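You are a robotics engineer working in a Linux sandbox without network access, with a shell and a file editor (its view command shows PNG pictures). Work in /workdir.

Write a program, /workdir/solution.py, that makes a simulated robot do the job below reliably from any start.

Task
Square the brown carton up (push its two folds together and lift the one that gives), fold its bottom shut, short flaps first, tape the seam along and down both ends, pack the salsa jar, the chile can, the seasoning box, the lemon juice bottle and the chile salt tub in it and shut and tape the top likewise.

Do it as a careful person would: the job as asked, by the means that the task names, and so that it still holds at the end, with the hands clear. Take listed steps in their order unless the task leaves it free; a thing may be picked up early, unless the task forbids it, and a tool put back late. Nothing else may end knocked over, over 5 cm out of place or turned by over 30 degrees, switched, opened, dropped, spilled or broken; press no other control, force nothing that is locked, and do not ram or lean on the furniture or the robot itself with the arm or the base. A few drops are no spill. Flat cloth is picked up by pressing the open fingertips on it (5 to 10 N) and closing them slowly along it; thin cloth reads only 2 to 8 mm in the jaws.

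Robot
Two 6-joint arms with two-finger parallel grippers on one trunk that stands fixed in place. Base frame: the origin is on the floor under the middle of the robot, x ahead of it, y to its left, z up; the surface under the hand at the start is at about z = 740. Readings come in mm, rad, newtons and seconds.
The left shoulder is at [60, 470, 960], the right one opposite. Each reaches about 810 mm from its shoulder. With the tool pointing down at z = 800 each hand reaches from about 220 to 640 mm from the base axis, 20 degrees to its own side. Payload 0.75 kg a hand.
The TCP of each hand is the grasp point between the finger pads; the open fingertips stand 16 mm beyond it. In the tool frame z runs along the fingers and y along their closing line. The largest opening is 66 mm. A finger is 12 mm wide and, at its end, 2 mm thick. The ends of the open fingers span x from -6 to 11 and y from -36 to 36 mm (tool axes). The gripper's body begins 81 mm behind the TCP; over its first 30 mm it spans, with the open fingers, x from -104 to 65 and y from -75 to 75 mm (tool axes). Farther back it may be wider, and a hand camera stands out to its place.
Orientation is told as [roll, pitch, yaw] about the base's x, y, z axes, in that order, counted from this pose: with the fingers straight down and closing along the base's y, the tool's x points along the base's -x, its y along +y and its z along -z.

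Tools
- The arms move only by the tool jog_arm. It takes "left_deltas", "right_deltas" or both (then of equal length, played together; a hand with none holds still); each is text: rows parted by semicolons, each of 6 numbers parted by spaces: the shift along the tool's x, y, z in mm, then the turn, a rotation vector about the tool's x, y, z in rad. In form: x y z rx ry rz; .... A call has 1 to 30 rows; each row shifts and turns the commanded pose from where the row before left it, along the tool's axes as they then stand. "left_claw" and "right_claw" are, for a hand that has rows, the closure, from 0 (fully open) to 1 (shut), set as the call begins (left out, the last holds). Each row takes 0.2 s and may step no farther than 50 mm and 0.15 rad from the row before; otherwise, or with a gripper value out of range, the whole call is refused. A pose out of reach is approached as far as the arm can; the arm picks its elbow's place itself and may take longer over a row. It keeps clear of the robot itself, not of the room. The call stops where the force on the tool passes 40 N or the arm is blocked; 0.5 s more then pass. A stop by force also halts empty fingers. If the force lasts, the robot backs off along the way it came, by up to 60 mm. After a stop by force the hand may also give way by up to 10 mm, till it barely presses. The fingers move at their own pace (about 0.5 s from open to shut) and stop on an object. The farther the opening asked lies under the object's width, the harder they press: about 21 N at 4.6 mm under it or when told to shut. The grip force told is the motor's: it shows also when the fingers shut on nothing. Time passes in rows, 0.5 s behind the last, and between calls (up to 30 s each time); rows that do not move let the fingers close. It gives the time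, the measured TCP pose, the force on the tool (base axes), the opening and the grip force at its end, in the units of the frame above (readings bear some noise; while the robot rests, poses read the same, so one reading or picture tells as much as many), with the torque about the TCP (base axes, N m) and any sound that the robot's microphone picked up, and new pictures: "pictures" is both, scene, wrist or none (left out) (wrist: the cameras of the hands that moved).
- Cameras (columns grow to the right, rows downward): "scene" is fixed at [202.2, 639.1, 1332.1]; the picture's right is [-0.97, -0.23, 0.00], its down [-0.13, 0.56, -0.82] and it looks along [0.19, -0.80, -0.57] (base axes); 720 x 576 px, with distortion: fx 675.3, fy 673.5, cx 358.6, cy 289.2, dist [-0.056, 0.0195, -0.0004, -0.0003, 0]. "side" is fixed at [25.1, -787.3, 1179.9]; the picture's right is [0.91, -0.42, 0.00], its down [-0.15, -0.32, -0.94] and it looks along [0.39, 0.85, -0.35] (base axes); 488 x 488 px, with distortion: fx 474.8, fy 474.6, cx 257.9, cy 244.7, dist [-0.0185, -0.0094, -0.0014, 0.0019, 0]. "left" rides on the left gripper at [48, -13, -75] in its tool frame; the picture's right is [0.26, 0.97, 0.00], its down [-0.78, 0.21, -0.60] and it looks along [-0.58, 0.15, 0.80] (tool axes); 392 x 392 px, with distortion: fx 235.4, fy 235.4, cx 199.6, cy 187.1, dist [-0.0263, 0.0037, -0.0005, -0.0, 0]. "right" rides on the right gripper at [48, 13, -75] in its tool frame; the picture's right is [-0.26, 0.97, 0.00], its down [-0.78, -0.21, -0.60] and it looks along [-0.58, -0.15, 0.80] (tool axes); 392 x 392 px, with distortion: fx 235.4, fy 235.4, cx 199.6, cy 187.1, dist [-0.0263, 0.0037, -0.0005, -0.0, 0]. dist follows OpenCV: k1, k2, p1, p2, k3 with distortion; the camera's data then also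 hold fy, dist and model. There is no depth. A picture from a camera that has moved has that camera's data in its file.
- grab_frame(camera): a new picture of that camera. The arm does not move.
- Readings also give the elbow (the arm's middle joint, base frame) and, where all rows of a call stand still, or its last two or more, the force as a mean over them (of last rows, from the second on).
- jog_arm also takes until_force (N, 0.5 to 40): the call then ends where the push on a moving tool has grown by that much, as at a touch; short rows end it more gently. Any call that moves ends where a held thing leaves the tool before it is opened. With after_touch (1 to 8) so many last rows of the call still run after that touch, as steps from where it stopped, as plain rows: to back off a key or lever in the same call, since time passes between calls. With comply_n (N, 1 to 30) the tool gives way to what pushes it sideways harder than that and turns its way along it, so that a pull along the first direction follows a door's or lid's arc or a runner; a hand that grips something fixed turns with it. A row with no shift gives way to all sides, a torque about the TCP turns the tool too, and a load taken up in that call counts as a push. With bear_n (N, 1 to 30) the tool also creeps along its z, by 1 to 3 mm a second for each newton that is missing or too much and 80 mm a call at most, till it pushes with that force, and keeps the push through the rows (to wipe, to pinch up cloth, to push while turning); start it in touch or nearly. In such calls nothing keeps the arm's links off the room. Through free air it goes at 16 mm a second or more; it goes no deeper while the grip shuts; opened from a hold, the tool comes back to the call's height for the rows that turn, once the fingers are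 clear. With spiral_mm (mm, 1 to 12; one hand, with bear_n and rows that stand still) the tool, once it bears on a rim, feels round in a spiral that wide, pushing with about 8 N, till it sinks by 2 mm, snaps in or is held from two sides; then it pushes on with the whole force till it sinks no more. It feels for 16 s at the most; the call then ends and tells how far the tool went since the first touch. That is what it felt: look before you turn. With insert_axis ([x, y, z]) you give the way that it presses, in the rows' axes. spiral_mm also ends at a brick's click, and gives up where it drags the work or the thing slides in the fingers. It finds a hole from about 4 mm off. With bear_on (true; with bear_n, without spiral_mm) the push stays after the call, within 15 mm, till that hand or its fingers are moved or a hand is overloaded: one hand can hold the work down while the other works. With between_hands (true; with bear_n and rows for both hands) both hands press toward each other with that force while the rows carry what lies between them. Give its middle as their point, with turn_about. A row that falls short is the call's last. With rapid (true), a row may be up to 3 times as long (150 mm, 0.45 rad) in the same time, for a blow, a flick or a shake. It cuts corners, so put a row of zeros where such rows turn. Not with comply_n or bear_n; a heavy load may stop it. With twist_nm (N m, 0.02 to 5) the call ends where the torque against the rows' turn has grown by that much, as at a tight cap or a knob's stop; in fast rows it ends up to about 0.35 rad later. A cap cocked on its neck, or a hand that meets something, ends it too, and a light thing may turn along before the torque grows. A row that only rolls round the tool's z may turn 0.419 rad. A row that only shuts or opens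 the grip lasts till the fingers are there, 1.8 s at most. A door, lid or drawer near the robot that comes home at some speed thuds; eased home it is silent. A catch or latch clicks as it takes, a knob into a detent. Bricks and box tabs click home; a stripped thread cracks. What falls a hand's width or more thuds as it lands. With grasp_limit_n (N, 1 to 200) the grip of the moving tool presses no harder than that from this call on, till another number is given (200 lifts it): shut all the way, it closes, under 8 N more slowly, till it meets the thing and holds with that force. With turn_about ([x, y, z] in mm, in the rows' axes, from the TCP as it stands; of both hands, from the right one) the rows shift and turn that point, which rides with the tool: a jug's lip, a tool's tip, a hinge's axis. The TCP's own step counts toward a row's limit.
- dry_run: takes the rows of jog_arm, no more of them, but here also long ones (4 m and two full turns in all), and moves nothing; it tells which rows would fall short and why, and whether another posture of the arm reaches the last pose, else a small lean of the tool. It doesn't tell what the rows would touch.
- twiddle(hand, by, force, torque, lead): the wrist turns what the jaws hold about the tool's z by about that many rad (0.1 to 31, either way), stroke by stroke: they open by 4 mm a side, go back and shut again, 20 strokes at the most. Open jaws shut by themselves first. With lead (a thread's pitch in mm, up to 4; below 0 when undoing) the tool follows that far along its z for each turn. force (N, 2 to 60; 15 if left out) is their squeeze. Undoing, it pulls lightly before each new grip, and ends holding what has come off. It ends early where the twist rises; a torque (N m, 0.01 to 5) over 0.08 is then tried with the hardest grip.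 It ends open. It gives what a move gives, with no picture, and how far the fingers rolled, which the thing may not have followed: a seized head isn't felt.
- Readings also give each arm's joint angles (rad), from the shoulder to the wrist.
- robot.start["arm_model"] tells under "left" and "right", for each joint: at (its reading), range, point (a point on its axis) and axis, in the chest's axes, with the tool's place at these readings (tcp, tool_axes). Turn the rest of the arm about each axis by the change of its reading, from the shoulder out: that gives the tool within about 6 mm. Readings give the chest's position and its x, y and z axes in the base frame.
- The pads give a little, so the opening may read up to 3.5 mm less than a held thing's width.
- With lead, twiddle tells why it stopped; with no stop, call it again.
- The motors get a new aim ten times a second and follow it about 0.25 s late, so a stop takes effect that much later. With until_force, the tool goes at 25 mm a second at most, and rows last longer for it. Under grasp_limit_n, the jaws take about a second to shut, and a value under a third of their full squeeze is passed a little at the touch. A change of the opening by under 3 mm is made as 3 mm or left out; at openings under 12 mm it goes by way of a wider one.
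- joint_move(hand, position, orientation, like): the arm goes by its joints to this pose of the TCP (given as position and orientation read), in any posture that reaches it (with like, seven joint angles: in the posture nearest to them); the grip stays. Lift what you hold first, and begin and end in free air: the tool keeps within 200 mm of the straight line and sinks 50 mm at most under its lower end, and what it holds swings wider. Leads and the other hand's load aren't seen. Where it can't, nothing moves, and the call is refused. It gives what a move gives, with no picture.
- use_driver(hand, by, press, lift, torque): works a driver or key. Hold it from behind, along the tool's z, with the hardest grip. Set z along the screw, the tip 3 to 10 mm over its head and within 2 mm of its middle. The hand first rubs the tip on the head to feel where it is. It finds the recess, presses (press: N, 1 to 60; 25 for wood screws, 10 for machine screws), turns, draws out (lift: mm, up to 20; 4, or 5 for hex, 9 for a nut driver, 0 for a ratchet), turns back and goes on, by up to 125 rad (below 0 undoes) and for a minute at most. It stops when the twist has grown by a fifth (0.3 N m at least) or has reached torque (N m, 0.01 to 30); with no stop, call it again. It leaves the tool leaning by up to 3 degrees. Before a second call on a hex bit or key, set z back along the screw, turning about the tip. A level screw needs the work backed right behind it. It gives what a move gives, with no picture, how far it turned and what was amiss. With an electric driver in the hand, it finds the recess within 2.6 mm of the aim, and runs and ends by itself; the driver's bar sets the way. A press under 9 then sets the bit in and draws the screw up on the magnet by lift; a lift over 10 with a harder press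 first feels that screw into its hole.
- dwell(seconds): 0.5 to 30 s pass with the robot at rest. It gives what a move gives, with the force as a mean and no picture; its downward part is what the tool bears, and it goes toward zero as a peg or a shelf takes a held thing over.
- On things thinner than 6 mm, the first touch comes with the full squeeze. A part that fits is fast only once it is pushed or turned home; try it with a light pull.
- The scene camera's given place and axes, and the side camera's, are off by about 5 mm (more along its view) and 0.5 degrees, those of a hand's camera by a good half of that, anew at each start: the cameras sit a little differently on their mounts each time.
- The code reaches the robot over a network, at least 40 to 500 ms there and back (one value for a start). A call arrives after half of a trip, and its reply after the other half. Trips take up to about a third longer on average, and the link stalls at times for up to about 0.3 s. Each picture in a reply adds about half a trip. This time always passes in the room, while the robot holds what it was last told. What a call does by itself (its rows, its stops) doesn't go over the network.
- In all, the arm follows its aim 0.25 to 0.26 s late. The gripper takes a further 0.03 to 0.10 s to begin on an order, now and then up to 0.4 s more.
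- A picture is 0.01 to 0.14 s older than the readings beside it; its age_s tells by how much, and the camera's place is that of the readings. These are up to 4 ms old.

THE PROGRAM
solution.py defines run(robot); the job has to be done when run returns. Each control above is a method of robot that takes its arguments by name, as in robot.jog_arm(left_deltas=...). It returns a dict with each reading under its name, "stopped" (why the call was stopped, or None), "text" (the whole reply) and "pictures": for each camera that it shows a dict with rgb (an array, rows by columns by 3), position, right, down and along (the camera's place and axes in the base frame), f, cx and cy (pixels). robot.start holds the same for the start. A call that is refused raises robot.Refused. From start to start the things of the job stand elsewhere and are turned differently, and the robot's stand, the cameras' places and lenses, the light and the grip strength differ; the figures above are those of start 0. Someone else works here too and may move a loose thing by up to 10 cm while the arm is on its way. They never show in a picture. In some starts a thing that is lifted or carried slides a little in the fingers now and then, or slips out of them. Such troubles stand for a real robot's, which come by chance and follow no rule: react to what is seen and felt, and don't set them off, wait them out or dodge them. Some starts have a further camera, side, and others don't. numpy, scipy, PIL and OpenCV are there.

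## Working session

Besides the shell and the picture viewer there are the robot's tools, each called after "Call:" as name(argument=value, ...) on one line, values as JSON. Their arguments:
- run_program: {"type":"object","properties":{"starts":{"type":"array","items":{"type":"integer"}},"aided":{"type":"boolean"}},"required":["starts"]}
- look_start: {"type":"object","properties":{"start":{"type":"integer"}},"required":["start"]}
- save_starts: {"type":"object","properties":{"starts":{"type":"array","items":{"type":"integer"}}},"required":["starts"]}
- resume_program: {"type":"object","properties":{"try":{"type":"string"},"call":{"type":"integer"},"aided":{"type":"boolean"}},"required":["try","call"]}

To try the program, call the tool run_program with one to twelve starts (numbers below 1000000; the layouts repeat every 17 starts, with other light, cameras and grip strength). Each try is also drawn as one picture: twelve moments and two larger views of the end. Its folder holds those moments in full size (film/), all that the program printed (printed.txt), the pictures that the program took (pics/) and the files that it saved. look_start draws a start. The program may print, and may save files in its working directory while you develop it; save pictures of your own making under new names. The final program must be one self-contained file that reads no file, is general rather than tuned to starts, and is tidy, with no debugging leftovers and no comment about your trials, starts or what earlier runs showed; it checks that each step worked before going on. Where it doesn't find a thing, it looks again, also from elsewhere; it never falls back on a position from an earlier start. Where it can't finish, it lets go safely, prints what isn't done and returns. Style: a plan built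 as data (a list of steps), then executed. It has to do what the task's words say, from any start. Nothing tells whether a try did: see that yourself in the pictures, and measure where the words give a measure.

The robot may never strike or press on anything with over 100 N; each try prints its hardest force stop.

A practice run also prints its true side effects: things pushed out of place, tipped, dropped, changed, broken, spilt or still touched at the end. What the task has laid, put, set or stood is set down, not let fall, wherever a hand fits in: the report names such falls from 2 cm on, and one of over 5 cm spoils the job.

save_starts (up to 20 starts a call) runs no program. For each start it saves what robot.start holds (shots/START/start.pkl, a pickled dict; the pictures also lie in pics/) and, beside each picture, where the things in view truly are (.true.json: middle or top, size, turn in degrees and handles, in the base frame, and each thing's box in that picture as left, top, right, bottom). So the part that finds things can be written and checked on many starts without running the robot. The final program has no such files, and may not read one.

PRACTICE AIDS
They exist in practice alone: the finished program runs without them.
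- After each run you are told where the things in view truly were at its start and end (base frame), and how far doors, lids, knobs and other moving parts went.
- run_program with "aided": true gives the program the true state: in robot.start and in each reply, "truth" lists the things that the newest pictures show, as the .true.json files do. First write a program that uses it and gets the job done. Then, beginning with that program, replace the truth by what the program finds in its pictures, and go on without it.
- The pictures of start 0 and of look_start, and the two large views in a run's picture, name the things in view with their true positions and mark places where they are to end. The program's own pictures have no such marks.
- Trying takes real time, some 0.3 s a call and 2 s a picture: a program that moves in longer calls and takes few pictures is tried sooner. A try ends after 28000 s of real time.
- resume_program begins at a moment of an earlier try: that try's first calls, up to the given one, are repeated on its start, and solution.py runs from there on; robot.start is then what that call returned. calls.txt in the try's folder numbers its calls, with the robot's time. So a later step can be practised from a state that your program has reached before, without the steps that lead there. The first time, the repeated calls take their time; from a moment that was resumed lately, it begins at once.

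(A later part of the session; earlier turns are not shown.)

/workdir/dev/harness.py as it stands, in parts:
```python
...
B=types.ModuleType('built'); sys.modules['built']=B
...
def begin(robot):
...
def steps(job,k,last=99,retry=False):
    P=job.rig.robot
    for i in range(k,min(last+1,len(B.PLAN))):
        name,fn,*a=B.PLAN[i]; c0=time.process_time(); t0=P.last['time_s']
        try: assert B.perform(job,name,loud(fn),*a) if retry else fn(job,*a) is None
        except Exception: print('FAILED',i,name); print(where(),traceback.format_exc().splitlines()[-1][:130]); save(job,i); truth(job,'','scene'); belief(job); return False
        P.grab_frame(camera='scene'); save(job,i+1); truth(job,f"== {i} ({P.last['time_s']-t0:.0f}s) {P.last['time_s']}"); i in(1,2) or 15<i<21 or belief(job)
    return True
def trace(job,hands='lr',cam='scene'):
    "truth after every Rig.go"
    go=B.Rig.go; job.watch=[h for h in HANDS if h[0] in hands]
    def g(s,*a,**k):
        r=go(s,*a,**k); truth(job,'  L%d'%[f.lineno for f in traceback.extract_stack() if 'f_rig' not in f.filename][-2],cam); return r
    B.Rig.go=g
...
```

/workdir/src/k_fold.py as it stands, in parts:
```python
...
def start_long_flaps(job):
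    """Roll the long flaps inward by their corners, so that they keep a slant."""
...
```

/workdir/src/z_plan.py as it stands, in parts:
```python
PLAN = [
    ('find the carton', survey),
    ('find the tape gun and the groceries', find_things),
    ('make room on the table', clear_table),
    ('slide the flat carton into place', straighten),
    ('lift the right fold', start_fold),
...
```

```bash
cd /workdir; cat src/f_rig.py; cat dev/lg.py; cat dev/try.py
```

```text
class Arm:
    """One arm: where it truly is, and what it must be told to get somewhere in spite of sag and friction."""
    STIFFNESS = np.array([100.0, 240.0, 300.0, 70.0, 125.0, 30.0])

    def __init__(self, hand, linkage, calibration, start):
        self.hand, self.linkage, self.calibration = hand, linkage, calibration
        self.lag = np.array([[0, 2.3], [-15, 10], [-7, 8], [0, 4], [0, 4], [0, 3.5]]) / 1000
        self.doubt = np.tile(np.diag([6e-3, 2e-3]) ** 2, (6, 1, 1))
        self.way, self.push, self.adrift = np.zeros(6), np.zeros(3), False
        self.carry([])
        self.note(start)
        self.aim, self.told = self.read, self.read + self.lag[:, 0]

    def note(self, reply):
        self.read = np.array(reply[f'{self.hand}_joint angles'])[Linkage.JOINTS]
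        self.gap, self.grip = reply[f'{self.hand}_finger_gap'], reply[f'{self.hand}_gripper_force']
        self.force = np.array(reply.get(f'{self.hand}_mean force', reply[f'{self.hand}_wrist_force']))

    def carry(self, blocks, point=(0.0, 0.0, 0.0)):
        """Note what the hand holds, as blocks in the tool's axes, and the point that it presses with."""
        self.cargo, self.load, self.point = blocks, [block.skin(15) for block in blocks], np.array(point)

    @property
    def joints(self):
        return self.read + self.calibration.zero(self.hand)

    @property
    def goal(self):
        """The true joint angles that the arm was last sent to."""
        return self.aim + self.calibration.zero(self.hand)

    @property
    def pose(self):
        return self.linkage.pose(self.joints)

    @property
    def target(self):
        return self.linkage.pose(self.goal)

    def tip(self, side=0.0):
        place, frame = self.pose
        return place + frame @ [0.0, side, 16.0]

    def steady(self):
        """What the arm must be told to stay at its aim in free air."""
        return self.aim + self.lag[:, 0] + self.lag[:, 1] * self.way

    def row(self, q, push, limit):
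        """The row that sends the arm to true joint angles, where it presses with a force."""
        aim = q - self.calibration.zero(self.hand)
        self.way = np.clip(self.way + (aim - self.aim) / 0.0015, -1, 1)
        self.aim, self.push = aim, push
        told = self.steady()
        if push.any():
            told = told + self.linkage.jacobian(q, self.point).T @ push / 1000 / self.STIFFNESS
        before = self.linkage.pose(self.told)
        for share in (1.0, 0.9, 0.8, 0.6, 0.4, 0.2):
            reached = self.told + share * (told - self.told)
            after = self.linkage.pose(reached)
            row = np.r_[(after[0] - before[0]) @ before[1], turn_of(before[1].T @ after[1])]
            if norm(row[:3]) < 49.5 * limit and norm(row[3:]) < 0.149 * limit:
                break
        self.told = reached
        return ' '.join(f'{value:.5f}' for value in row)

    def learn(self):
        """Improve sag and friction from where the arm came to rest in free air."""
        for j in range(6):
            use = np.array([1.0, self.way[j]])
            self.doubt[j] += np.diag([3e-3, 2e-4]) ** 2
            gain = self.doubt[j] @ use / (use @ self.doubt[j] @ use + 1e-3 ** 2)
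            self.lag[j] += gain * (self.told[j] - self.read[j] - use @ self.lag[j])
            self.doubt[j] -= np.outer(gain, use @ self.doubt[j])
        self.lag[:, 1] = np.clip(self.lag[:, 1], 0.001, 0.016)

    def halt(self, slack):
        """Note that the arm has stopped on its way; it is slack if the robot has taken its place for what it was told."""
        self.aim, self.push, self.adrift = self.read, np.zeros(3), True
        self.told = self.read if slack else self.steady()
        self.doubt[:, 0, 0] += 6e-3 ** 2

    def blocks(self, q=None, laden=True):
        """The arm, the hand and what it holds as blocks."""
        elbow, wrist, place, frame = self.linkage.links(self.joints if q is None else q)
        parts = PALM[self.hand] + [Block((0, side * (self.gap / 2 + 12), -27), (18, 12, 43)) for side in (-1, 1)]
        limbs = [Block((a + b) / 2, (38, 38, norm(b - a) / 2 + 20), axes(b - a, x=UP + 0.01 * AHEAD), 25)
                 for a, b in ((self.linkage.shoulder, elbow), (elbow, wrist))]
        return limbs + [part.moved(place, frame) for part in parts + self.cargo * laden]

    def points(self, q, gap):
        """Points all over the hand and on what it carries."""
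        place, frame = self.linkage.pose(q)
        return place + np.vstack([hand_points(self.hand, gap)] + self.load) @ frame.T


class Rig:
    """Both arms and the cameras. Poses are true ones, in the base frame; a station maps hands to poses."""

    def __init__(self, robot):
        self.robot = robot
        linkages = {hand: Linkage(hand, robot.start) for hand in HANDS}
        self.calibration = Calibration(linkages)
        self.arms = {hand: Arm(hand, linkages[hand], self.calibration, robot.start) for hand in HANDS}
        self.fixed_cameras = [camera for camera in ('scene', 'side') if camera in robot.start['pictures']]
        self.things = {'ledge': [LEDGE], 'table': [Block((400, 0, TABLE_Z - 50), (900, 900, 50))],
                       'shoulders': [Block(one.shoulder - 60 * UP, (48, 48, 115), rounding=48) for one in linkages.values()]}
        self.casts = {camera: np.zeros(2) for camera in Calibration.SLOTS}

    def note(self, reply):
        for arm in self.arms.values():
            arm.note(reply)
        return reply

    def picture(self, camera):
        """A new picture, with what the arms cover marked."""
        reply = self.robot.grab_frame(camera=camera)
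        own = self.arms.get(camera)
        picture = Picture(camera, reply['pictures'][camera], own.read if own else None, self.casts[camera])
        pose = self.calibration.camera(picture)
        for arm in self.arms.values():
            if arm is own:
                place, frame = arm.pose
                for side in (-1, 1):
                    picture.hide(place + finger_points(arm.gap, side) @ frame.T, pose, 8)
            else:
                for block in arm.blocks(laden=False):
                    picture.hide(block.corners(), pose, 4)
        return picture

    def play(self, paths, claw=None, push=None, **options):
        """Run the arms through lists of true joint angles."""
        count = max(len(path) for path in paths.values())
        before = {hand: self.arms[hand].push for hand in paths}
        for first in range(0, count, 30):
            call = dict(options)
            for hand, path in paths.items():
                last = np.array((push or {}).get(hand, np.zeros(3)), float)
                call[f'{hand}_deltas'] = '; '.join(
                    self.arms[hand].row(path[min(k, len(path) - 1)], last + (before[hand] - last) * max(1 - (k + 1) / min(count, 4), 0),
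                                        3 if options.get('rapid') else 1) for k in range(first, min(first + 30, count)))
                if hand in (claw or {}):
                    call[f'{hand}_claw'] = float(np.clip(1 - claw[hand] / 66, 0, 1))
            reply = self.note(self.robot.jog_arm(**call))
            stopped = reply['stopped']
            short = re.search(r'hand out of reach.*?row (\d+).*?short by ([\d.]+) mm', reply['text'])
            if stopped or short:
                for hand in paths:
                    self.arms[hand].halt(slack=bool(stopped))
                require(not stopped or 'until_force' in options, f'the arm was stopped: {stopped}')
                require(stopped or (count - first - int(short[1]) < 3 and float(short[2]) < 12), 'a hand fell short of a pose')
                return

    def anchor(self, hand):
        """Rows only ever shift the robot's aim; this move by the joints sets it, so that it is known."""
        arm = self.arms[hand]
        told = arm.steady()
        place, frame = arm.linkage.pose(told)
        angles = Rotation.from_matrix(frame @ TOOL_AT_REST).as_euler('xyz')
        with contextlib.suppress(self.robot.Refused):
            self.note(self.robot.joint_move(hand=hand, position=place.tolist(), orientation=angles.tolist(),
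                                            like=np.insert(told, 2, 0.0).tolist()))
            arm.told, arm.adrift = told, False

    def joint_path(self, hand, poses, q=None):
        """The joint angles along poses, or None if the arm cannot follow them."""
        linkage, path = self.arms[hand].linkage, [self.arms[hand].goal if q is None else q]
        for pose in poses:
            q = linkage.nearest(pose, path[-1])
            if q is None or linkage.room(q - self.calibration.zero(hand)) < 0.02 or np.abs(q - path[-1]).max() > 0.6:
                return None
            path.append(q)
        return path[1:]

    def go(self, *stations, step=30.0, swing=0.1, **options):
        """Move in straight lines through stations. `claw` maps hands to openings, `push` to forces."""
        poses = {hand: [self.arms[hand].target] for hand in stations[0]}
        for station in stations:
            count = max(len(line(poses[hand][-1], station[hand], step, swing)) for hand in poses)
            for hand, way in poses.items():
                way += line(way[-1], station[hand], count=count)
        paths = {hand: self.joint_path(hand, way[1:]) for hand, way in poses.items()}
        require(all(paths.values()), 'a pose is out of reach')
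        return self.play(paths, **options)

    def shift(self, shifts, **options):
        return self.go({hand: raised(self.arms[hand].target, by) for hand, by in shifts.items()}, **options)

    def claw(self, openings, rows=1, **options):
        paths = {hand: [self.arms[hand].goal] * rows for hand in openings}
        return self.play(paths, claw=openings, push={hand: self.arms[hand].push for hand in openings}, **options)

    def settle(self, *hands, within=1.8, tries=2):
        """In free air, correct what sag and friction have left."""
        for attempt in range(tries + 1):
            astray = []
            for hand in hands:
                arm = self.arms[hand]
                arm.learn()
                if norm(arm.pose[0] - arm.target[0]) > within and attempt < tries:
                    missing = arm.aim - arm.read
                    arm.way = np.where(np.abs(missing) > 0.0012, np.sign(missing), arm.way)
                    astray.append(hand)
            hands = astray
            if not hands:
                return
            self.play({hand: [self.arms[hand].goal] for hand in hands})

    def clearance(self, hand, path, gap, blocks):
        """The least distance between a hand and some blocks along a path."""
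        return least_distance(np.vstack([self.arms[hand].points(q, gap) for q in path]), blocks)

    def obstacles(self, *but):
        return [block for name, blocks in self.things.items() if name not in but for block in blocks]

    def posture(self, hand, pose, room=0.08):
        """True joint angles for a pose with some room to the limits, or None."""
        linkage = self.arms[hand].linkage
        q = linkage.posture(pose)
        return q if q is not None and linkage.room(q - self.calibration.zero(hand)) > room else None

    def workable(self, hand, poses, gap=66.0, but=None, room=0.08):
        """How well a hand can run through poses: its least clearance (mm, up to 100), or None if it cannot."""
        q = self.posture(hand, poses[0], room)
        way = [step for a, b in zip(poses, poses[1:]) for step in line(a, b, 25, 0.12)]
        path = None if q is None else self.joint_path(hand, poses[:1] + way, q)
        if path is None or min(self.arms[hand].linkage.room(q - self.calibration.zero(hand)) for q in path) < room:
            return None
        return 100.0 if but is None else self.clearance(hand, path, gap, self.obstacles(*but))

    def effort(self, hand, pose, start=None):
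        """About how many seconds a hand takes to get to a pose."""
        q = self.arms[hand].linkage.posture(pose)
        return float(np.abs((q - (self.arms[hand].goal if start is None else start)) * [2, 2, 2, 1, 1, 1]).max())

    def sweep(self, hand, postures, pace):
        """Joint angles that run evenly from posture to posture."""
        linkage, path = self.arms[hand].linkage, []
        for a, b in zip(postures, postures[1:]):
            poses = [linkage.pose(a + (b - a) * k / 6) for k in range(7)]
            need = max(max(norm(q[0] - p[0]) / 34, norm(turn_of(p[1].T @ q[1])) / 0.115) for p, q in zip(poses, poses[1:]))
            count = int(np.ceil(max(6 * need, np.abs(b - a).max() / 0.13, 0.1) / pace))
            path += [a + (b - a) * k / count for k in range(1, count + 1)]
        return path

    def route(self, hand, pose, gap, pace, things):
        """A way to a pose that keeps clear of some things: the direct one, else a longer one, else the freest one slowly."""
        arm = self.arms[hand]
        first, last = arm.goal, self.posture(hand, pose, 0.03)
        require(last is not None, 'a pose is out of reach')

        def rooms(begin, path):
            points = np.vstack([arm.points(q, arm.gap) for q in begin] + [arm.points(q, gap) for q in path])
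            return np.array([least_distance(points, blocks, 32.0) for blocks in things])

        ends = rooms([first], [last])
        margins = np.minimum(np.minimum(0.7 * ends - 1, ends - 4), 20)
        home, ups, tried = self.posture(hand, rest_pose(hand)), [], []
        for end in (arm.target, pose):
            back, *rise = (self.posture(hand, via) for via in (backed(end, 70), *(raised(end, by) for by in (50, 110, 180))))
            rise = [q for q in rise if q is not None]
            ups.append([[], rise] + [[q] for q in (*rise, back) if q is not None])
        plans = [[first] + a + middle + b[::-1] + [last] for a in ups[0] for b in ups[1] for middle in ([], [home])]
        for plan in sorted(plans, key=lambda qs: sum(np.abs((b - a) * [3, 3, 3, 1, 1, 1]).max() + 0.1 for a, b in zip(qs, qs[1:]))):
            path = self.sweep(hand, plan, 1.0)
            room = rooms(path[:5], path)
            if (room >= margins).all():
                return self.sweep(hand, plan, pace)
            if (room >= np.minimum(margins, 5)).all():
                tried.append((room[room < margins].min(), plan))
        require(tried, f'no free way for the {hand} hand')
        return self.sweep(hand, max(tried, key=lambda one: one[0])[1], min(pace, 0.8))

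    def travel(self, station, claw=None, pace=1.9, within=None):
        """Move through free air to a station, round whatever is known to be in the way."""
        gaps = {hand: (claw or {}).get(hand, self.arms[hand].gap) for hand in station}
        things = [*self.things.values()] + [self.arms[hand].blocks() for hand in HANDS if hand not in station]
        paths = {hand: self.route(hand, pose, gaps[hand], pace, things) for hand, pose in station.items()}
        if len(paths) == 2:
            pairs = [[paths[hand][min(k, len(paths[hand]) - 1)] for hand in HANDS] for k in range(max(map(len, paths.values())))]
            apart = [self.clearance('left', [a], gaps['left'], self.arms['right'].blocks(b)) for a, b in pairs]
            if min(apart) < min(30, apart[0] - 2, apart[-1] - 2):
                outer = max(HANDS, key=lambda hand: -SIDE[hand] * self.arms[hand].pose[0][1])
                self.travel({outer: rest_pose(outer)}, None, pace)
                for hand in (OTHER[outer], outer):
                    self.travel({hand: station[hand]}, claw, pace, within)
                return
        rest = int(pace > 1)
        self.play({hand: path + path[-1:] * rest for hand, path in paths.items()}, claw, **({'rapid': True} if rest else {}))
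        for hand in station:
            if self.arms[hand].adrift:
                self.anchor(hand)
        self.settle(*station, within=within or 0, tries=2 if within else 0)


def rest_pose(hand):
    """Where a hand waits, clear of the work."""
    return np.array([270.0, -SIDE[hand] * 330.0, 1060.0]), axes(-UP, x=-AHEAD)


def view_pose(hand, place, at, side):
    """The tool's pose at a place whose camera, on the given side of the hand, sees a point clear of the fingers."""
    seat, sight = np.array([48.0, 13.0 * SIDE[hand], -75.0]), axes([-0.31, -0.08 * SIDE[hand], 0.95], x=AHEAD)
    place, frame = np.array(place, float), np.zeros((3, 3))
    for _ in range(3):
        frame = axes(at - place - frame @ seat, x=side) @ sight.T
    return place, frame
"""true tip places from a run's log: python3 dev/lg.py RUN_start T0 T1"""
exec(open('/workdir/dev/fk.py').read())
run=sys.argv[1]; job,k,T=load(run); L=pickle.load(open(glob.glob(f'/workdir/runs/{run}*/log.pkl')[0],'rb'))
for n,kw,r in L:
    if 'time_s' in r and float(sys.argv[2])<=r['time_s']<=float(sys.argv[3]):
        o=f"{r['time_s']:.1f} {n[:4]}"
        if n=='grab_frame':
            c=[t for t in r.get('truth') or [] if t['name']==(sys.argv[4] if len(sys.argv)>4 else 'brown carton')]; o+=f" {kw['camera']} "+(f"{f0(c[0]['centre'])} y{c[0]['yaw']:.0f}" if c else '')
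        for h in HANDS:
            if h+'_deltas' in kw:
                a=job.arms[h]; a.note(r); o+=f" |{h[0]}{kw[h+'_deltas'].count(';')+1} "+(f"{f0(a.tip())}" if a.gap<20 else f"{f0(a.tip(-a.gap/2-1))} / {f0(a.tip(a.gap/2+1))}")+f" F{f0(a.force)} g{a.gap:.0f}"
        print(o)
"""kinematic dry run of solution.py from a saved job: python3 dev/try.py RUN [TIME]"""
exec(open('/workdir/dev/fk.py').read())
sys.path.insert(0,'/workdir'); os.chdir('/tmp')
run=sys.argv[1]; J=load(run,float(sys.argv[2]) if len(sys.argv)>2 else None); n=int(glob.glob(f'/workdir/runs/{run}*')[0].split('start')[1])
import solution
B.Job.observe=lambda s,*a,**k:types.SimpleNamespace(pictures=[]); B.taped=lambda *a:True; B.Thing.find=lambda *a,**k:True; B.measure_gun=lambda *a:1999; solution.gun_st=lambda *a:0
B.Job.locate=lambda s,*a,**k:types.SimpleNamespace(score=lambda:1,counts=np.ones(1)*999,carton=s.carton)
_j=Fake.jog_arm
def jog(s,**k):
    g={h:s.r[h+'_finger_gap'] for h in HANDS}; _j(s,**k); job=J[0]
    for h in HANDS:
        if k.get(h+'_claw')==1:
            a=job.arms[h]
            if a.cargo or k.get('grasp_limit_n') in(13,15,200): s.r[h+'_finger_gap']=g[h]
            for t in [job.gun,*job.groceries.values()]:
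                if t.name in job.rig.things and min(b.distance(a.target[0]) for b in t.blocks())<6: s.r[h+'_finger_gap']=t.grip
    return dict(s.r)
Fake.jog_arm=jog
solution.run(Fake(n,J))
```

```bash
cd /workdir; cat > solution.py <<'E'
import sys,io; sys.path.insert(0,'/workdir/dev')
from harness import *
def run(robot):
    out=sys.stdout; sys.stdout=open('full.txt','w')
    try:
        job,k=begin(robot)
        if steps(job,k,7,retry=True) is not False:
            trace(job)
            name=B.PLAN[8][0]; print(name)
            B.start_long_flaps.__code__
            steps(job,8,9)
    finally:
        sys.stdout.close(); sys.stdout=out; L=open('full.txt').read().splitlines()
        print('\n'.join(l[:110] for l in L if l.startswith(('== 6','== 7','== 8','== 9','FAIL','Trou'))))
E
sed -n 1,80p src/z_plan.py
```

```text
PLAN = [
    ('find the carton', survey),
    ('find the tape gun and the groceries', find_things),
    ('make room on the table', clear_table),
    ('slide the flat carton into place', straighten),
    ('lift the right fold', start_fold),
    ('push the folds together', push_folds),
    ('square the carton up', square_up),
    ('stand the carton bottom up', stand_up),
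    ('fold the short bottom flaps', fold_short_flaps),
    ('start the long bottom flaps', start_long_flaps),
    ('fold the long bottom flaps', fold_long_flaps),
    ('tape half of the bottom', tape_half),
    ('turn the carton round', turn_round),
    ('tape the other half of the bottom', tape_half),
    ('turn the carton over', turn_over),
    ('spread the top flaps', spread_flaps),
    ('pack the salsa jar', pack, 'salsa jar'),
    ('pack the chile can', pack, 'chile can'),
    ('pack the seasoning box', pack, 'seasoning box'),
    ('pack the lemon juice bottle', pack, 'lemon juice bottle'),
    ('pack the chile salt tub', pack, 'chile salt tub'),
    ('fold the short top flaps', fold_short_top_flaps),
    ('fold the far top flap over them', fork_far_flap),
    ('fold the long top flaps', fold_long_flaps),
    ('tape half of the top', tape_half),
    ('turn the carton round', turn_round),
    ('tape the other half of the top', tape_half),
    ('put the tape gun back', return_gun),
]


def perform(job, name, action, *arguments):
    """Do one step, taking it up afresh when it goes wrong; tells whether it was done."""
    before = job.carton
    for attempt in range(4):
        try:
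            if attempt:
                take_stock(job, before)
            action(job, *arguments)
            return True
        except Exception as trouble:
            print(f'Trouble in the step "{name}": {trouble}')
            withdraw(job)
    return False


def run(robot):
    job = Job(robot)
    for number, step in enumerate(PLAN):
        if not perform(job, *step):
            print('Not done:', '; '.join(name for name, *_ in PLAN[number:]))
            return
    withdraw(job)
    print('The carton is packed, shut and taped.')
```

Call:
run_program(starts=[34,51,35,36], aided=true)

```text
start 34: the program ran to its end; ended at 316 s after 213 calls; force stops 0; side effects: kit salsa is still touched; kit chiles is still touched; kit mix is still touched; kit juice is still touched; picture: runs/127_start34/film.png
truly, at the start (base frame, mm): brown carton middle [344.0, -85.0, 742.0], turned -122.0 degrees; salsa jar middle [342.0, 190.0, 778.0], turned 100.0 degrees; brown carton inside top [304.0, -60.0, 813.0], turned -122.0 degrees; chile can middle [251.0, 164.0, 770.0], turned -148.0 degrees; seasoning box middle [386.0, 105.0, 779.0], turned 142.0 degrees; lemon juice bottle middle [493.0, 44.0, 782.0], turned 34.0 degrees; chile salt tub middle [582.0, -267.0, 781.0], turned -111.0 degrees; brown carton left bottom flap middle [290.0, -11.0, 748.0], turned to 0.0 degrees (shut 90.0, open 0.0); brown carton left wall middle [363.0, -55.0, 748.0], turned to 2.0 degrees (shut 90.0, open 0.0); brown carton front bottom flap middle [269.0, -38.0, 742.0], turned to 0.0 degrees (shut 90.0, open 0.0); brown carton left top flap middle [435.0, -100.0, 748.0], turned to 0.0 degrees (shut 90.0, open 0.0); brown carton front top flap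 middle [420.0, -132.0, 742.0], turned to 0.0 degrees (shut 90.0, open 0.0); brown carton back wall middle [271.0, -204.0, 751.0], turned to 178.0 degrees (shut 90.0, open 0.0); brown carton back top flap middle [346.0, -251.0, 751.0], turned to 0.0 degrees (shut 90.0, open 0.0); brown carton right wall middle [252.0, -234.0, 744.0], turned to 2.0 degrees (shut 90.0, open 0.0); brown carton back bottom flap middle [195.0, -157.0, 751.0], turned to 0.0 degrees (shut 90.0, open 0.0)
truly, at the end (base frame, mm): brown carton middle [327.0, 91.0, 742.0], turned -92.0 degrees; salsa jar middle [105.0, 299.0, 871.0], turned -20.0 degrees; brown carton inside top [280.0, 92.0, 814.0], turned -92.0 degrees; chile can middle [103.0, 195.0, 863.0], turned -123.0 degrees; seasoning box middle [16.0, 195.0, 872.0], turned 112.0 degrees; lemon juice bottle middle [-77.0, 196.0, 875.0], turned -146.0 degrees; chile salt tub middle [582.0, -267.0, 781.0], turned -111.0 degrees; red tape gun middle [356.0, -383.0, 769.0], turned 5.0 degrees; white pit collar middle [441.0, 430.0, 749.0], turned -90.0 degrees; brown carton left bottom flap middle [243.0, 129.0, 751.0], turned to 0.0 degrees (shut 90.0, open 0.0); brown carton left wall middle [328.0, 126.0, 751.0], turned to 4.6 degrees (shut 90.0, open 0.0); yellow pit collar middle [391.0, 515.0, 749.0], turned -90.0 degrees; bamboo stake middle [592.0, 370.0, 852.0], turned -90.0 degrees; brown carton front bottom flap middle [238.0, 93.0, 742.0], turned to 0.0 degrees (shut 90.0, open 0.0); brown carton left top flap middle [413.0, 123.0, 751.0], turned to 0.5 degrees (shut 90.0, open 0.0); brown carton right wall middle [322.0, -84.0, 747.0], turned to 4.6 degrees (shut 90.0, open 0.0)
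truly, parts that move: brown carton left bottom flap turns from 90 (shut) to 0 (open) degrees: 0 at the start, 0 to 0 on the way, 0 at the end; brown carton left wall turns from 90 (shut) to 0 (open) degrees: 2 at the start, 2 to 44.5 on the way, 4.6 at the end; brown carton front bottom flap turns from 90 (shut) to 0 (open) degrees: 0 at the start, 0 to 0 on the way, 0 at the end; brown carton left top flap turns from 90 (shut) to 0 (open) degrees: 0 at the start, 0 to 0.6 on the way, 0.5 at the end; brown carton front top flap turns from 90 (shut) to 0 (open) degrees: 0 at the start, -0.1 to 0 on the way, -0 at the end; brown carton back wall turns from 90 (shut) to 0 (open) degrees: 178 at the start, 135.5 to 178 on the way, 175.4 at the end; brown carton back top flap turns from 90 (shut) to 0 (open) degrees: 0 at the start, 0 to 0 on the way, 0 at the end; brown carton right wall turns from 90 (shut) to 0 (open) degrees: 2 at the start, 2 to 44.5 on the way, 4.6 at the end
Trouble in the step "make room on the table": the arm was stopped: stopped in row 6 (left hand): the held thin
Trouble in the step "lift the right fold": a pose is out of reach
Trouble in the step "lift the right fold": a pose is out of reach
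Trouble in the step "lift the right fold": a pose is out of reach
Trouble in the step "lift the right fold": a pose is out of reach
FAILED 4 lift the right fold

start 51: the program ran to its end; ended at 303 s after 196 calls; force stops 0; side effects: kit salsa is still touched; kit chiles is still touched; kit mix is still touched; kit juice is still touched; picture: runs/127_start51/film.png
truly, at the start (base frame, mm): brown carton middle [344.0, -85.0, 742.0], turned -122.0 degrees; salsa jar middle [342.0, 190.0, 778.0], turned 100.0 degrees; brown carton inside top [304.0, -60.0, 813.0], turned -122.0 degrees; chile can middle [251.0, 164.0, 770.0], turned -148.0 degrees; seasoning box middle [386.0, 105.0, 779.0], turned 142.0 degrees; lemon juice bottle middle [493.0, 44.0, 782.0], turned 34.0 degrees; chile salt tub middle [582.0, -267.0, 781.0], turned -111.0 degrees; brown carton left bottom flap middle [290.0, -11.0, 748.0], turned to 0.0 degrees (shut 90.0, open 0.0); brown carton front bottom flap middle [269.0, -38.0, 742.0], turned to 0.0 degrees (shut 90.0, open 0.0); brown carton left wall middle [363.0, -55.0, 748.0], turned to 2.0 degrees (shut 90.0, open 0.0); brown carton back wall middle [271.0, -204.0, 751.0], turned to 178.0 degrees (shut 90.0, open 0.0); brown carton back top flap middle [346.0, -251.0, 751.0], turned to 0.0 degrees (shut 90.0, open 0.0); brown carton right wall middle [252.0, -234.0, 744.0], turned to 2.0 degrees (shut 90.0, open 0.0); brown carton back bottom flap middle [195.0, -157.0, 751.0], turned to 0.0 degrees (shut 90.0, open 0.0); brown carton right top flap middle [324.0, -279.0, 744.0], turned to -0.0 degrees (shut 90.0, open 0.0); brown carton left top flap middle [435.0, -100.0, 748.0], turned to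 0.0 degrees (shut 90.0, open 0.0)
truly, at the end (base frame, mm): brown carton middle [237.0, 6.0, 864.0], turned -87.0 degrees; salsa jar middle [106.0, 299.0, 871.0], turned 130.0 degrees; brown carton inside top [309.0, 10.0, 911.0], turned -87.0 degrees; chile can middle [105.0, 198.0, 863.0], turned 179.0 degrees; seasoning box middle [18.0, 193.0, 872.0], turned 112.0 degrees; lemon juice bottle middle [-76.0, 197.0, 875.0], turned -146.0 degrees; chile salt tub middle [582.0, -267.0, 781.0], turned -111.0 degrees; brown carton left bottom flap middle [304.0, 80.0, 917.0], turned to 83.9 degrees (shut 90.0, open 0.0); brown carton right bottom flap middle [313.0, -62.0, 916.0], turned to 85.4 degrees (shut 90.0, open 0.0); brown carton back bottom flap middle [367.0, 11.0, 950.0], turned to 21.6 degrees (shut 90.0, open 0.0); brown carton front bottom flap middle [250.0, 7.0, 950.0], turned to 21.2 degrees (shut 90.0, open 0.0); brown carton left wall middle [303.0, 116.0, 864.0], turned to 89.1 degrees (shut 90.0, open 0.0); brown carton right wall middle [315.0, -98.0, 864.0], turned to 89.1 degrees (shut 90.0, open 0.0); brown carton back wall middle [381.0, 12.0, 864.0], turned to 90.9 degrees (shut 90.0, open 0.0); brown carton left top flap middle [303.0, 115.0, 779.0], turned to 0.3 degrees (shut 90.0, open 0.0); brown carton right top flap middle [315.0, -98.0, 779.0], turned to -0.0 degrees (shut 90.0, open 0.0)
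truly, parts that move: brown carton left bottom flap turns from 90 (shut) to 0 (open) degrees: 0 at the start, 0 to 155.7 on the way, 83.9 at the end; brown carton front bottom flap turns from 90 (shut) to 0 (open) degrees: 0 at the start, -0.2 to 29 on the way, 21.2 at the end; brown carton left wall turns from 90 (shut) to 0 (open) degrees: 2 at the start, 2 to 135 on the way, 89.1 at the end; brown carton back wall turns from 90 (shut) to 0 (open) degrees: 178 at the start, 45 to 178 on the way, 90.9 at the end; brown carton back top flap turns from 90 (shut) to 0 (open) degrees: 0 at the start, 0 to 0.6 on the way, 0.6 at the end; brown carton right wall turns from 90 (shut) to 0 (open) degrees: 2 at the start, 2 to 135 on the way, 89.1 at the end; brown carton back bottom flap turns from 90 (shut) to 0 (open) degrees: 0 at the start, -14.9 to 28 on the way, 21.6 at the end; brown carton right top flap turns from 90 (shut) to 0 (open) degrees: -0 at the start, -0 to -0 on the way, -0 at the end
== 6 (24s) 224.0 t=224 C 325,132,742 y-90 t0 a=78
== 7 (22s) 245.9 t=246 C 240,-23,864 y-90 t90 a=73
== 8 (36s) 281.8 t=282 C 235,5,864 y-86 t90 a=87 LB=83 RB=85
== 9 (20s) 302.0 t=302 C 237,6,864 y-87 t90 a=89 BB=22 FB=21 LB=84 RB=85

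start 35: the program ran to its end; ended at 298 s after 199 calls; force stops 0; side effects: kit salsa is still touched; kit chiles is still touched; picture: runs/127_start35/film.png
truly, at the start (base frame, mm): salsa jar middle [309.0, 146.0, 778.0], turned -176.0 degrees; brown carton inside top [365.0, -33.0, 813.0], turned -110.0 degrees; chile can middle [450.0, 123.0, 770.0], turned -90.0 degrees; seasoning box middle [581.0, -74.0, 779.0], turned 74.0 degrees; lemon juice bottle middle [585.0, 187.0, 782.0], turned 59.0 degrees; chile salt tub middle [597.0, -172.0, 781.0], turned 27.0 degrees; tall press post middle [330.0, -681.0, 790.0], turned -90.0 degrees; tall press post middle [330.0, -777.0, 790.0], turned -90.0 degrees; short press post middle [330.0, -729.0, 778.0], turned -90.0 degrees; short press post middle [330.0, -825.0, 778.0], turned -90.0 degrees; brown carton left bottom flap middle [341.0, 12.0, 748.0], turned to 0.0 degrees (shut 90.0, open 0.0); post holder middle [330.0, -753.0, 750.0], turned -90.0 degrees; brown carton front bottom flap middle [325.0, -19.0, 742.0], turned to 0.0 degrees (shut 90.0, open 0.0); brown carton left wall middle [421.0, -16.0, 748.0], turned to 2.0 degrees (shut 90.0, open 0.0); pressing plate middle [496.0, -757.0, 762.0], turned -90.0 degrees; press lever middle [499.0, -613.0, 751.0], turned -90.0 degrees
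truly, at the end (base frame, mm): brown carton middle [243.0, -1.0, 864.0], turned -88.0 degrees; salsa jar middle [109.0, 189.0, 871.0], turned 154.0 degrees; brown carton inside top [314.0, 1.0, 911.0], turned -88.0 degrees; chile can middle [24.0, 188.0, 863.0], turned 150.0 degrees; seasoning box middle [581.0, -74.0, 779.0], turned 74.0 degrees; lemon juice bottle middle [585.0, 187.0, 782.0], turned 59.0 degrees; chile salt tub middle [597.0, -172.0, 781.0], turned 27.0 degrees; brown carton right bottom flap middle [317.0, -72.0, 915.0], turned to 87.1 degrees (shut 90.0, open 0.0); brown carton left bottom flap middle [312.0, 70.0, 916.0], turned to 86.0 degrees (shut 90.0, open 0.0); brown carton back bottom flap middle [373.0, -2.0, 950.0], turned to 22.0 degrees (shut 90.0, open 0.0); brown carton front bottom flap middle [256.0, -1.0, 950.0], turned to 22.5 degrees (shut 90.0, open 0.0); brown carton right wall middle [318.0, -108.0, 864.0], turned to 88.3 degrees (shut 90.0, open 0.0); brown carton left wall middle [312.0, 106.0, 864.0], turned to 88.3 degrees (shut 90.0, open 0.0); brown carton back wall middle [386.0, -1.0, 864.0], turned to 91.7 degrees (shut 90.0, open 0.0); brown carton right top flap middle [317.0, -108.0, 779.0], turned to -0.0 degrees (shut 90.0, open 0.0); brown carton left top flap middle [312.0, 105.0, 779.0], turned to 0.4 degrees (shut 90.0, open 0.0)
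truly, parts that move: brown carton left bottom flap turns from 90 (shut) to 0 (open) degrees: 0 at the start, 0 to 156.3 on the way, 86 at the end; brown carton front bottom flap turns from 90 (shut) to 0 (open) degrees: 0 at the start, -0.4 to 29.2 on the way, 22.5 at the end; brown carton left wall turns from 90 (shut) to 0 (open) degrees: 2 at the start, 2 to 135 on the way, 88.3 at the end; brown carton right wall turns from 90 (shut) to 0 (open) degrees: 2 at the start, 2 to 135 on the way, 88.3 at the end; brown carton back wall turns from 90 (shut) to 0 (open) degrees: 178 at the start, 45 to 178 on the way, 91.7 at the end; brown carton back top flap turns from 90 (shut) to 0 (open) degrees: 0 at the start, 0 to 1.1 on the way, 1.1 at the end; brown carton right bottom flap turns from 90 (shut) to 0 (open) degrees: -0 at the start, -0 to 160.7 on the way, 87.1 at the end; brown carton back bottom flap turns from 90 (shut) to 0 (open) degrees: 0 at the start, -15.6 to 29.1 on the way, 22 at the end
== 6 (26s) 219.0 t=219 C 328,140,742 y-86 t0 a=80
== 7 (22s) 240.7 t=241 C 248,-18,864 y-90 t90 a=74
== 8 (36s) 277.1 t=277 C 247,0,864 y-87 t90 a=88 LB=85 RB=87
== 9 (20s) 297.1 t=297 C 243,-1,864 y-88 t90 a=88 BB=22 FB=22 LB=86 RB=87

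start 36: the program ran to its end; ended at 283 s after 187 calls; force stops 0; side effects: kit salsa is still touched; kit mix is still touched; picture: runs/127_start36/film.png
truly, at the start (base frame, mm): brown carton middle [353.0, 27.0, 742.0], turned -124.0 degrees; salsa jar middle [289.0, 231.0, 778.0], turned -88.0 degrees; brown carton inside top [314.0, 53.0, 813.0], turned -124.0 degrees; chile can middle [496.0, 304.0, 770.0], turned 64.0 degrees; seasoning box middle [411.0, 231.0, 779.0], turned 68.0 degrees; lemon juice bottle middle [545.0, -6.0, 782.0], turned -122.0 degrees; chile salt tub middle [498.0, -131.0, 781.0], turned -167.0 degrees; pressing plate middle [396.0, -657.0, 762.0], turned -90.0 degrees; tall press post middle [230.0, -677.0, 790.0], turned -90.0 degrees; short press post middle [230.0, -629.0, 778.0], turned -90.0 degrees; tall press post middle [230.0, -581.0, 790.0], turned -90.0 degrees; short press post middle [230.0, -725.0, 778.0], turned -90.0 degrees; post holder middle [230.0, -653.0, 750.0], turned -90.0 degrees; press lever middle [399.0, -513.0, 751.0], turned -90.0 degrees; bamboo stake middle [592.0, 470.0, 852.0], turned -90.0 degrees; sprouted avocado pit middle [591.0, 505.0, 807.0], turned -90.0 degrees
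truly, at the end (base frame, mm): brown carton middle [244.0, 11.0, 864.0], turned -90.0 degrees; salsa jar middle [109.0, 262.0, 871.0], turned -58.0 degrees; brown carton inside top [316.0, 10.0, 911.0], turned -90.0 degrees; chile can middle [496.0, 304.0, 770.0], turned 64.0 degrees; seasoning box middle [20.0, 195.0, 872.0], turned -22.0 degrees; lemon juice bottle middle [545.0, -6.0, 782.0], turned -122.0 degrees; chile salt tub middle [498.0, -131.0, 781.0], turned -167.0 degrees; brown carton left bottom flap middle [315.0, 80.0, 916.0], turned to 86.3 degrees (shut 90.0, open 0.0); brown carton right bottom flap middle [317.0, -63.0, 916.0], turned to 85.4 degrees (shut 90.0, open 0.0); brown carton front bottom flap middle [257.0, 11.0, 951.0], turned to 20.5 degrees (shut 90.0, open 0.0); brown carton back bottom flap middle [375.0, 7.0, 950.0], turned to 21.3 degrees (shut 90.0, open 0.0); brown carton left wall middle [316.0, 115.0, 864.0], turned to 88.5 degrees (shut 90.0, open 0.0); brown carton right wall middle [316.0, -98.0, 864.0], turned to 88.5 degrees (shut 90.0, open 0.0); brown carton back wall middle [388.0, 7.0, 864.0], turned to 91.5 degrees (shut 90.0, open 0.0); brown carton left top flap middle [316.0, 115.0, 779.0], turned to 0.3 degrees (shut 90.0, open 0.0); brown carton right top flap middle [316.0, -98.0, 779.0], turned to -0.0 degrees (shut 90.0, open 0.0)
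truly, parts that move: brown carton back top flap turns from 90 (shut) to 0 (open) degrees: 0 at the start, 0 to 0.2 on the way, 0.2 at the end; brown carton left bottom flap turns from 90 (shut) to 0 (open) degrees: 0 at the start, 0 to 162 on the way, 86.3 at the end; brown carton back wall turns from 90 (shut) to 0 (open) degrees: 178 at the start, 45 to 178 on the way, 91.5 at the end; brown carton front bottom flap turns from 90 (shut) to 0 (open) degrees: 0 at the start, 0 to 30.1 on the way, 20.5 at the end; brown carton left wall turns from 90 (shut) to 0 (open) degrees: 2 at the start, 2 to 135 on the way, 88.5 at the end; brown carton right top flap turns from 90 (shut) to 0 (open) degrees: -0 at the start, -0 to -0 on the way, -0 at the end; brown carton right wall turns from 90 (shut) to 0 (open) degrees: 2 at the start, 2 to 135 on the way, 88.5 at the end; brown carton back bottom flap turns from 90 (shut) to 0 (open) degrees: 0 at the start, -15.4 to 28 on the way, 21.3 at the end
== 6 (24s) 203.4 t=203 C 330,178,742 y-90 t0 a=79
== 7 (22s) 225.8 t=226 C 247,-17,864 y-90 t90 a=72
== 8 (36s) 262.2 t=262 C 242,9,864 y-89 t90 a=88 LB=86 RB=84
== 9 (20s) 281.9 t=282 C 244,11,864 y-90 t90 a=88 BB=21 FB=20 LB=86 RB=85
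```

```bash
cd /workdir; cat runs/127_start34/full.txt | cut -c1-260; cat src/j_square.py
```

```text
== 0 (35s) 35.4 t=35 C 344,-85,742 y-122 t0 a=2
   b 345,-87,742 y-122 a=2 
== 1 (0s) 35.4 t=35 C 344,-85,742 y-122 t0 a=2
  STOP 56.4 stopped in row 6 (left hand): the held thing left the tool; the commanded pose is now the measured one
   56.4 heard: thud
  !! i_carry:167, in clear_table / i_carry:156, in park / i_carry:147, in set_aside / f_rig:288, in travel / f_rig:149, in play / 
  !! t=56 C 344,-85,742 y-122 t0 a=2
   b 345,-87,742 y-122 a=2 
Trouble in the step "make room on the table": the arm was stopped: stopped in row 6 (left hand): the held thing left the tool; the commanded pose is now the measured one
== 2 (137s) 172.4 t=172 C 344,-85,742 y-122 t0 a=2
== 3 (26s) 198.8 t=199 C 312,95,742 y-90 t0 a=2
   b 313,94,742 y-90 a=2 
  !! j_square:92, in start_fold / f_rig:186, in shift / f_rig:182, in go / 
  !! t=228 C 324,91,742 y-92 t0 a=16
   b 313,94,742 y-90 a=2 
Trouble in the step "lift the right fold": a pose is out of reach
  !! j_square:85, in start_fold / j_square:62, in hold_lower_flap / j_square:55, in probe / f_rig:182, in go / 
  !! t=256 C 327,91,742 y-92 t0 a=3
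   b 324,92,742 y-91 a=16 
Trouble in the step "lift the right fold": a pose is out of reach
  !! j_square:85, in start_fold / j_square:62, in hold_lower_flap / j_square:55, in probe / f_rig:182, in go / 
  !! t=282 C 327,91,742 y-92 t0 a=5
   b 327,92,742 y-92 a=5 
Trouble in the step "lift the right fold": a pose is out of reach
  !! j_square:85, in start_fold / j_square:62, in hold_lower_flap / j_square:55, in probe / f_rig:182, in go / 
  !! t=307 C 328,90,742 y-92 t0 a=5
   b 328,91,742 y-92 a=5 
Trouble in the step "lift the right fold": a pose is out of reach
FAILED 4 lift the right fold
 AssertionError
 t=316 C 327,91,742 y-92 t0 a=5
   b 328,91,742 y-92 a=5 
def front_wall(carton):
    """The middle of the lying carton's lowest wall, on the table, and the ways to its right fold and its far flaps."""
    along = unit(level(carton.frame[:, 0]))
    return level(carton.plates()[0][0]) + TABLE_Z * UP, along, cross(UP, along)


def leaning(toward, lean, x):
    """Tool axes whose fingers point down and so many degrees toward a side."""
    return axes(mix(-UP, toward, lean), x=x)


def pressing(middle, along, height):
    """Both hands' shut fingertips on the flat carton, where it lies on the table."""
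    return {hand: tip_at(middle + at * along + height * UP, leaning(-SIDE[hand] * along, 16, -cross(UP, along)))
            for hand, at in (('left', -70), ('right', 90))}


def straighten(job):
    """Slide the flat carton, under two fingertips, to where both hands can work on it."""
    rig = job.rig
    for attempt in range(6):
        job.observe(reach=12)
        middle, along, _ = front_wall(job.carton)
        swing = wrap(-90 - bearing(along))
        if abs(middle[0] - job.site[0] - 3) < 9 + attempt and abs(middle[1] - job.site[1]) < 18 and abs(swing) < 4 + attempt:
            return
        rig.travel(pressing(middle, along, 40), claw=dict.fromkeys(HANDS, 0))
        down = dict.fromkeys(HANDS, -7.0 * UP)
        rig.go(pressing(middle, along, 12), step=10, push=down)
        grip = {hand: job.arms[hand].tip() for hand in HANDS}
        way = [pressing(middle + (job.site - middle) * k, heading(bearing(along) + swing * k), 10) for k in (0.33, 0.67, 1)]
        rig.go(*[{hand: raised(pose, grip[hand][2] - TABLE_Z - 11.5) for hand, pose in station.items()} for station in way],
               step=14, swing=0.07, push=down)
        rig.shift({hand: 0.8 * level(arm.target[0] - arm.pose[0]) for hand, arm in job.arms.items()}, step=8, push=down)
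        tips = {hand: job.arms[hand].tip() for hand in HANDS}
        rig.go({hand: raised(job.arms[hand].pose, 2.0) for hand in HANDS})
        rig.shift(dict.fromkeys(HANDS, 50.0))
        turned = wrap(bearing(tips['right'] - tips['left']) - bearing(grip['right'] - grip['left']))
        centre = sum(tips.values()) / 2 + about(2, rad(turned)) @ (job.carton.middle - sum(grip.values()) / 2)
        job.believe(flat_carton(centre, bearing(along) + turned))
    raise Trouble('the flat carton could not be slid into place')


def hold_lower_flap(job):
    """Press the left fingertips on the narrow strip by which the lower far flap sticks out under the upper one."""
    rig, arm = job.rig, job.arms['left']
    middle, along, far = front_wall(job.carton)
    frame = turn(rad(-25) * far) @ leaning(-far, 29, -along)
    edge = -2.0 * np.sign(frame[:, 1] @ far)

    def probe(out):
        """Where the fingertips come down, as a distance from the wall's middle and a height."""
        point = middle + 12 * along + out * far
        rig.go({'left': tip_at(point + 22 * UP, frame, edge)}, step=10)
        rig.go({'left': tip_at(point + 5 * UP, frame, edge)}, step=5, push={'left': -5.0 * UP})
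        return (arm.tip(edge) - middle) @ far, arm.tip(edge)[2]

    rig.travel({'left': tip_at(middle + 12 * along + 106 * far + 45 * UP, frame, edge)}, claw={'left': 0})
    (inside, top), outside, aim = probe(110), 135.0, 121.5
    astray = np.clip(inside - 110, -3, 3)
    for attempt in range(9):
        out, height = probe(aim - astray)
        astray += 0.7 * (out - aim)
        if 4 < top - height < 10:
            rig.go({'left': arm.pose}, step=2, push={'left': -15.0 * UP})
            return
        inside, outside = (max(inside, out), outside) if top - height <= 4 else (inside, min(outside, out))
        aim = np.clip((inside + outside) / 2, min(outside - 3, 121.5), max(inside + 3, 121.5))
    raise Trouble('the lower flap could not be held')


def lifting(crease, along, angle, radius, height=4.0):
    """The right hand's lower finger at the right wall's outer fold, as the wall stands at an angle."""
    point = crease + height * UP + radius * mix(along, UP, angle)
    return {'right': tip_at(point, leaning(-along, 25 + max(angle - 100, 0) / 2, -cross(UP, along)), -34)}


def start_fold(job):
    """Hold the flat carton down and lift its right fold until it keeps a gap."""
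    rig = job.rig
    for attempt in range(4):
        middle, along, far = front_wall(job.carton)
        crease = middle + 105 * along + 35 * far
        rig.travel(lifting(crease, along, 0, 154, 40), claw={'right': 66})
        hold_lower_flap(job)
        rig.go(lifting(crease, along, 0, 154, 6), step=15)
        rig.settle('right')
        rig.go(lifting(crease, along, 0, 148, 2), lifting(crease, along, 0, 133, 2), step=5)
        fold = (job.arms['right'].tip(-34) - crease) @ along
        rig.go(*[lifting(crease, along, angle, fold - 9 - angle / 4) for angle in (2, 8, 16, 26, 36, 44)], step=6)
        rig.go(lifting(crease, along, 30, 136), lifting(crease, along, 12, 140), lifting(crease, along, 12, 170), step=10)
        rig.shift({'left': 30 * far + 50 * UP, 'right': 60 * UP})
        job.believe(job.carton.set({'walls': 12.0}))
        job.observe({'walls': (2, 32)})
        if job.carton.angles['walls'] > 7.5:
            return
    raise Trouble('the carton could not be started')


def pushing(crease, along, angle):
    """The right hand's shut fingers against the right wall, just under its outer fold, as it stands at an angle."""
    point = crease + SHORT * mix(along, UP, angle) - 6 * along - (9 + angle / 10) * UP
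    return {'right': tip_at(point, leaning(-along, 22, -cross(UP, along)))}


def between_folds(job, contact, gap):
    """Set the left fingertips down as a stop for the left fold, and bring the right hand to the right fold.

    Returns where the right wall's lower crease lies once the carton has slid to the stop.
    """
    rig, (middle, along, _) = job.rig, front_wall(job.carton)
    stop = tip_at(middle - 120 * along + 6 * UP, leaning(along, 42, -along))
    ready = raised(contact(middle + 105 * along)['right'], 34 * along)
    rig.travel({'left': raised(stop, 45.0), 'right': raised(ready, 8 * along + 30 * UP)}, claw={'left': 66, 'right': gap})
    rig.go({'left': raised(stop, 9.0), 'right': ready}, step=12)
    rig.settle('left', within=2.5)
    rig.go({'left': stop}, step=3, push={'left': -5.0 * UP})
    crease = middle + ((job.arms['left'].tip() - middle) @ along + 215) * along
    rig.go(contact(crease), step=6)
    return crease


def opened(carton, crease, angle):
    """The lying carton with its right wall's lower crease at a place and its walls at an angle."""
    middle, along, _ = front_wall(carton)
    return carton.set({'walls': angle}).changed(dict(zip('xy', crease - middle - 105 * along)))


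def push_folds(job):
    """Push the two folds together, the right one rising, until the walls are square; they spring half way back."""
    rig = job.rig
    for attempt in range(3):
        along, begin = front_wall(job.carton)[1], max(job.carton.angles['walls'], 10.0)
        crease = between_folds(job, lambda crease: pushing(crease, along, begin), 0)
        rig.go(*[pushing(crease, along, angle) for angle in [*np.arange(begin + 8, 88, 10), 93]], step=10)
        rig.go(*[pushing(crease + 6 * along, along, angle) for angle in (80, 65, 50)], pushing(crease + 50 * along, along, 50), step=14)
        rig.shift({'left': 50 * UP - 20 * along})
        job.believe(opened(job.carton, crease, 46.0))
        job.observe({'walls': (4, 70)})
        if job.carton.angles['walls'] > 36:
            return
    raise Trouble('the carton does not open')


def square_up(job):
    """Bend the walls well past square, so that they stay square."""
    rig = job.rig
    for attempt in range(3):
        along, begin = front_wall(job.carton)[1], job.carton.angles['walls']
        crease = between_folds(job, lambda crease: lifting(crease, along, begin, 125), 66)
        rig.go(*[lifting(crease, along, angle, 123) for angle in np.arange(begin + 8, 95, 10)], lifting(crease, along, 100, 122), step=10)
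        down = {'right': -10.0 * UP}
        rig.go(lifting(crease, along, 108, 119), step=5, push={'left': -6.0 * UP, **down})
        stop = job.arms['left'].target
        rig.go({'left': raised(stop, 30 * UP - 60 * along)}, {'left': raised(stop, 170 * UP - 130 * along)})
        rig.go(lifting(crease, along, 120, 112), lifting(crease, along, 136, 107), step=10, push=down)
        rig.go(lifting(crease, along, 120, 114), lifting(crease, along, 90, 122), step=12)
        rig.shift({'right': 70 * along + 20 * UP}, step=20)
        job.believe(opened(job.carton, crease, 79.0))
        job.observe({'walls': (40, 100)})
        if job.carton.angles['walls'] > 70:
            return
    raise Trouble('the carton does not stay square')
```

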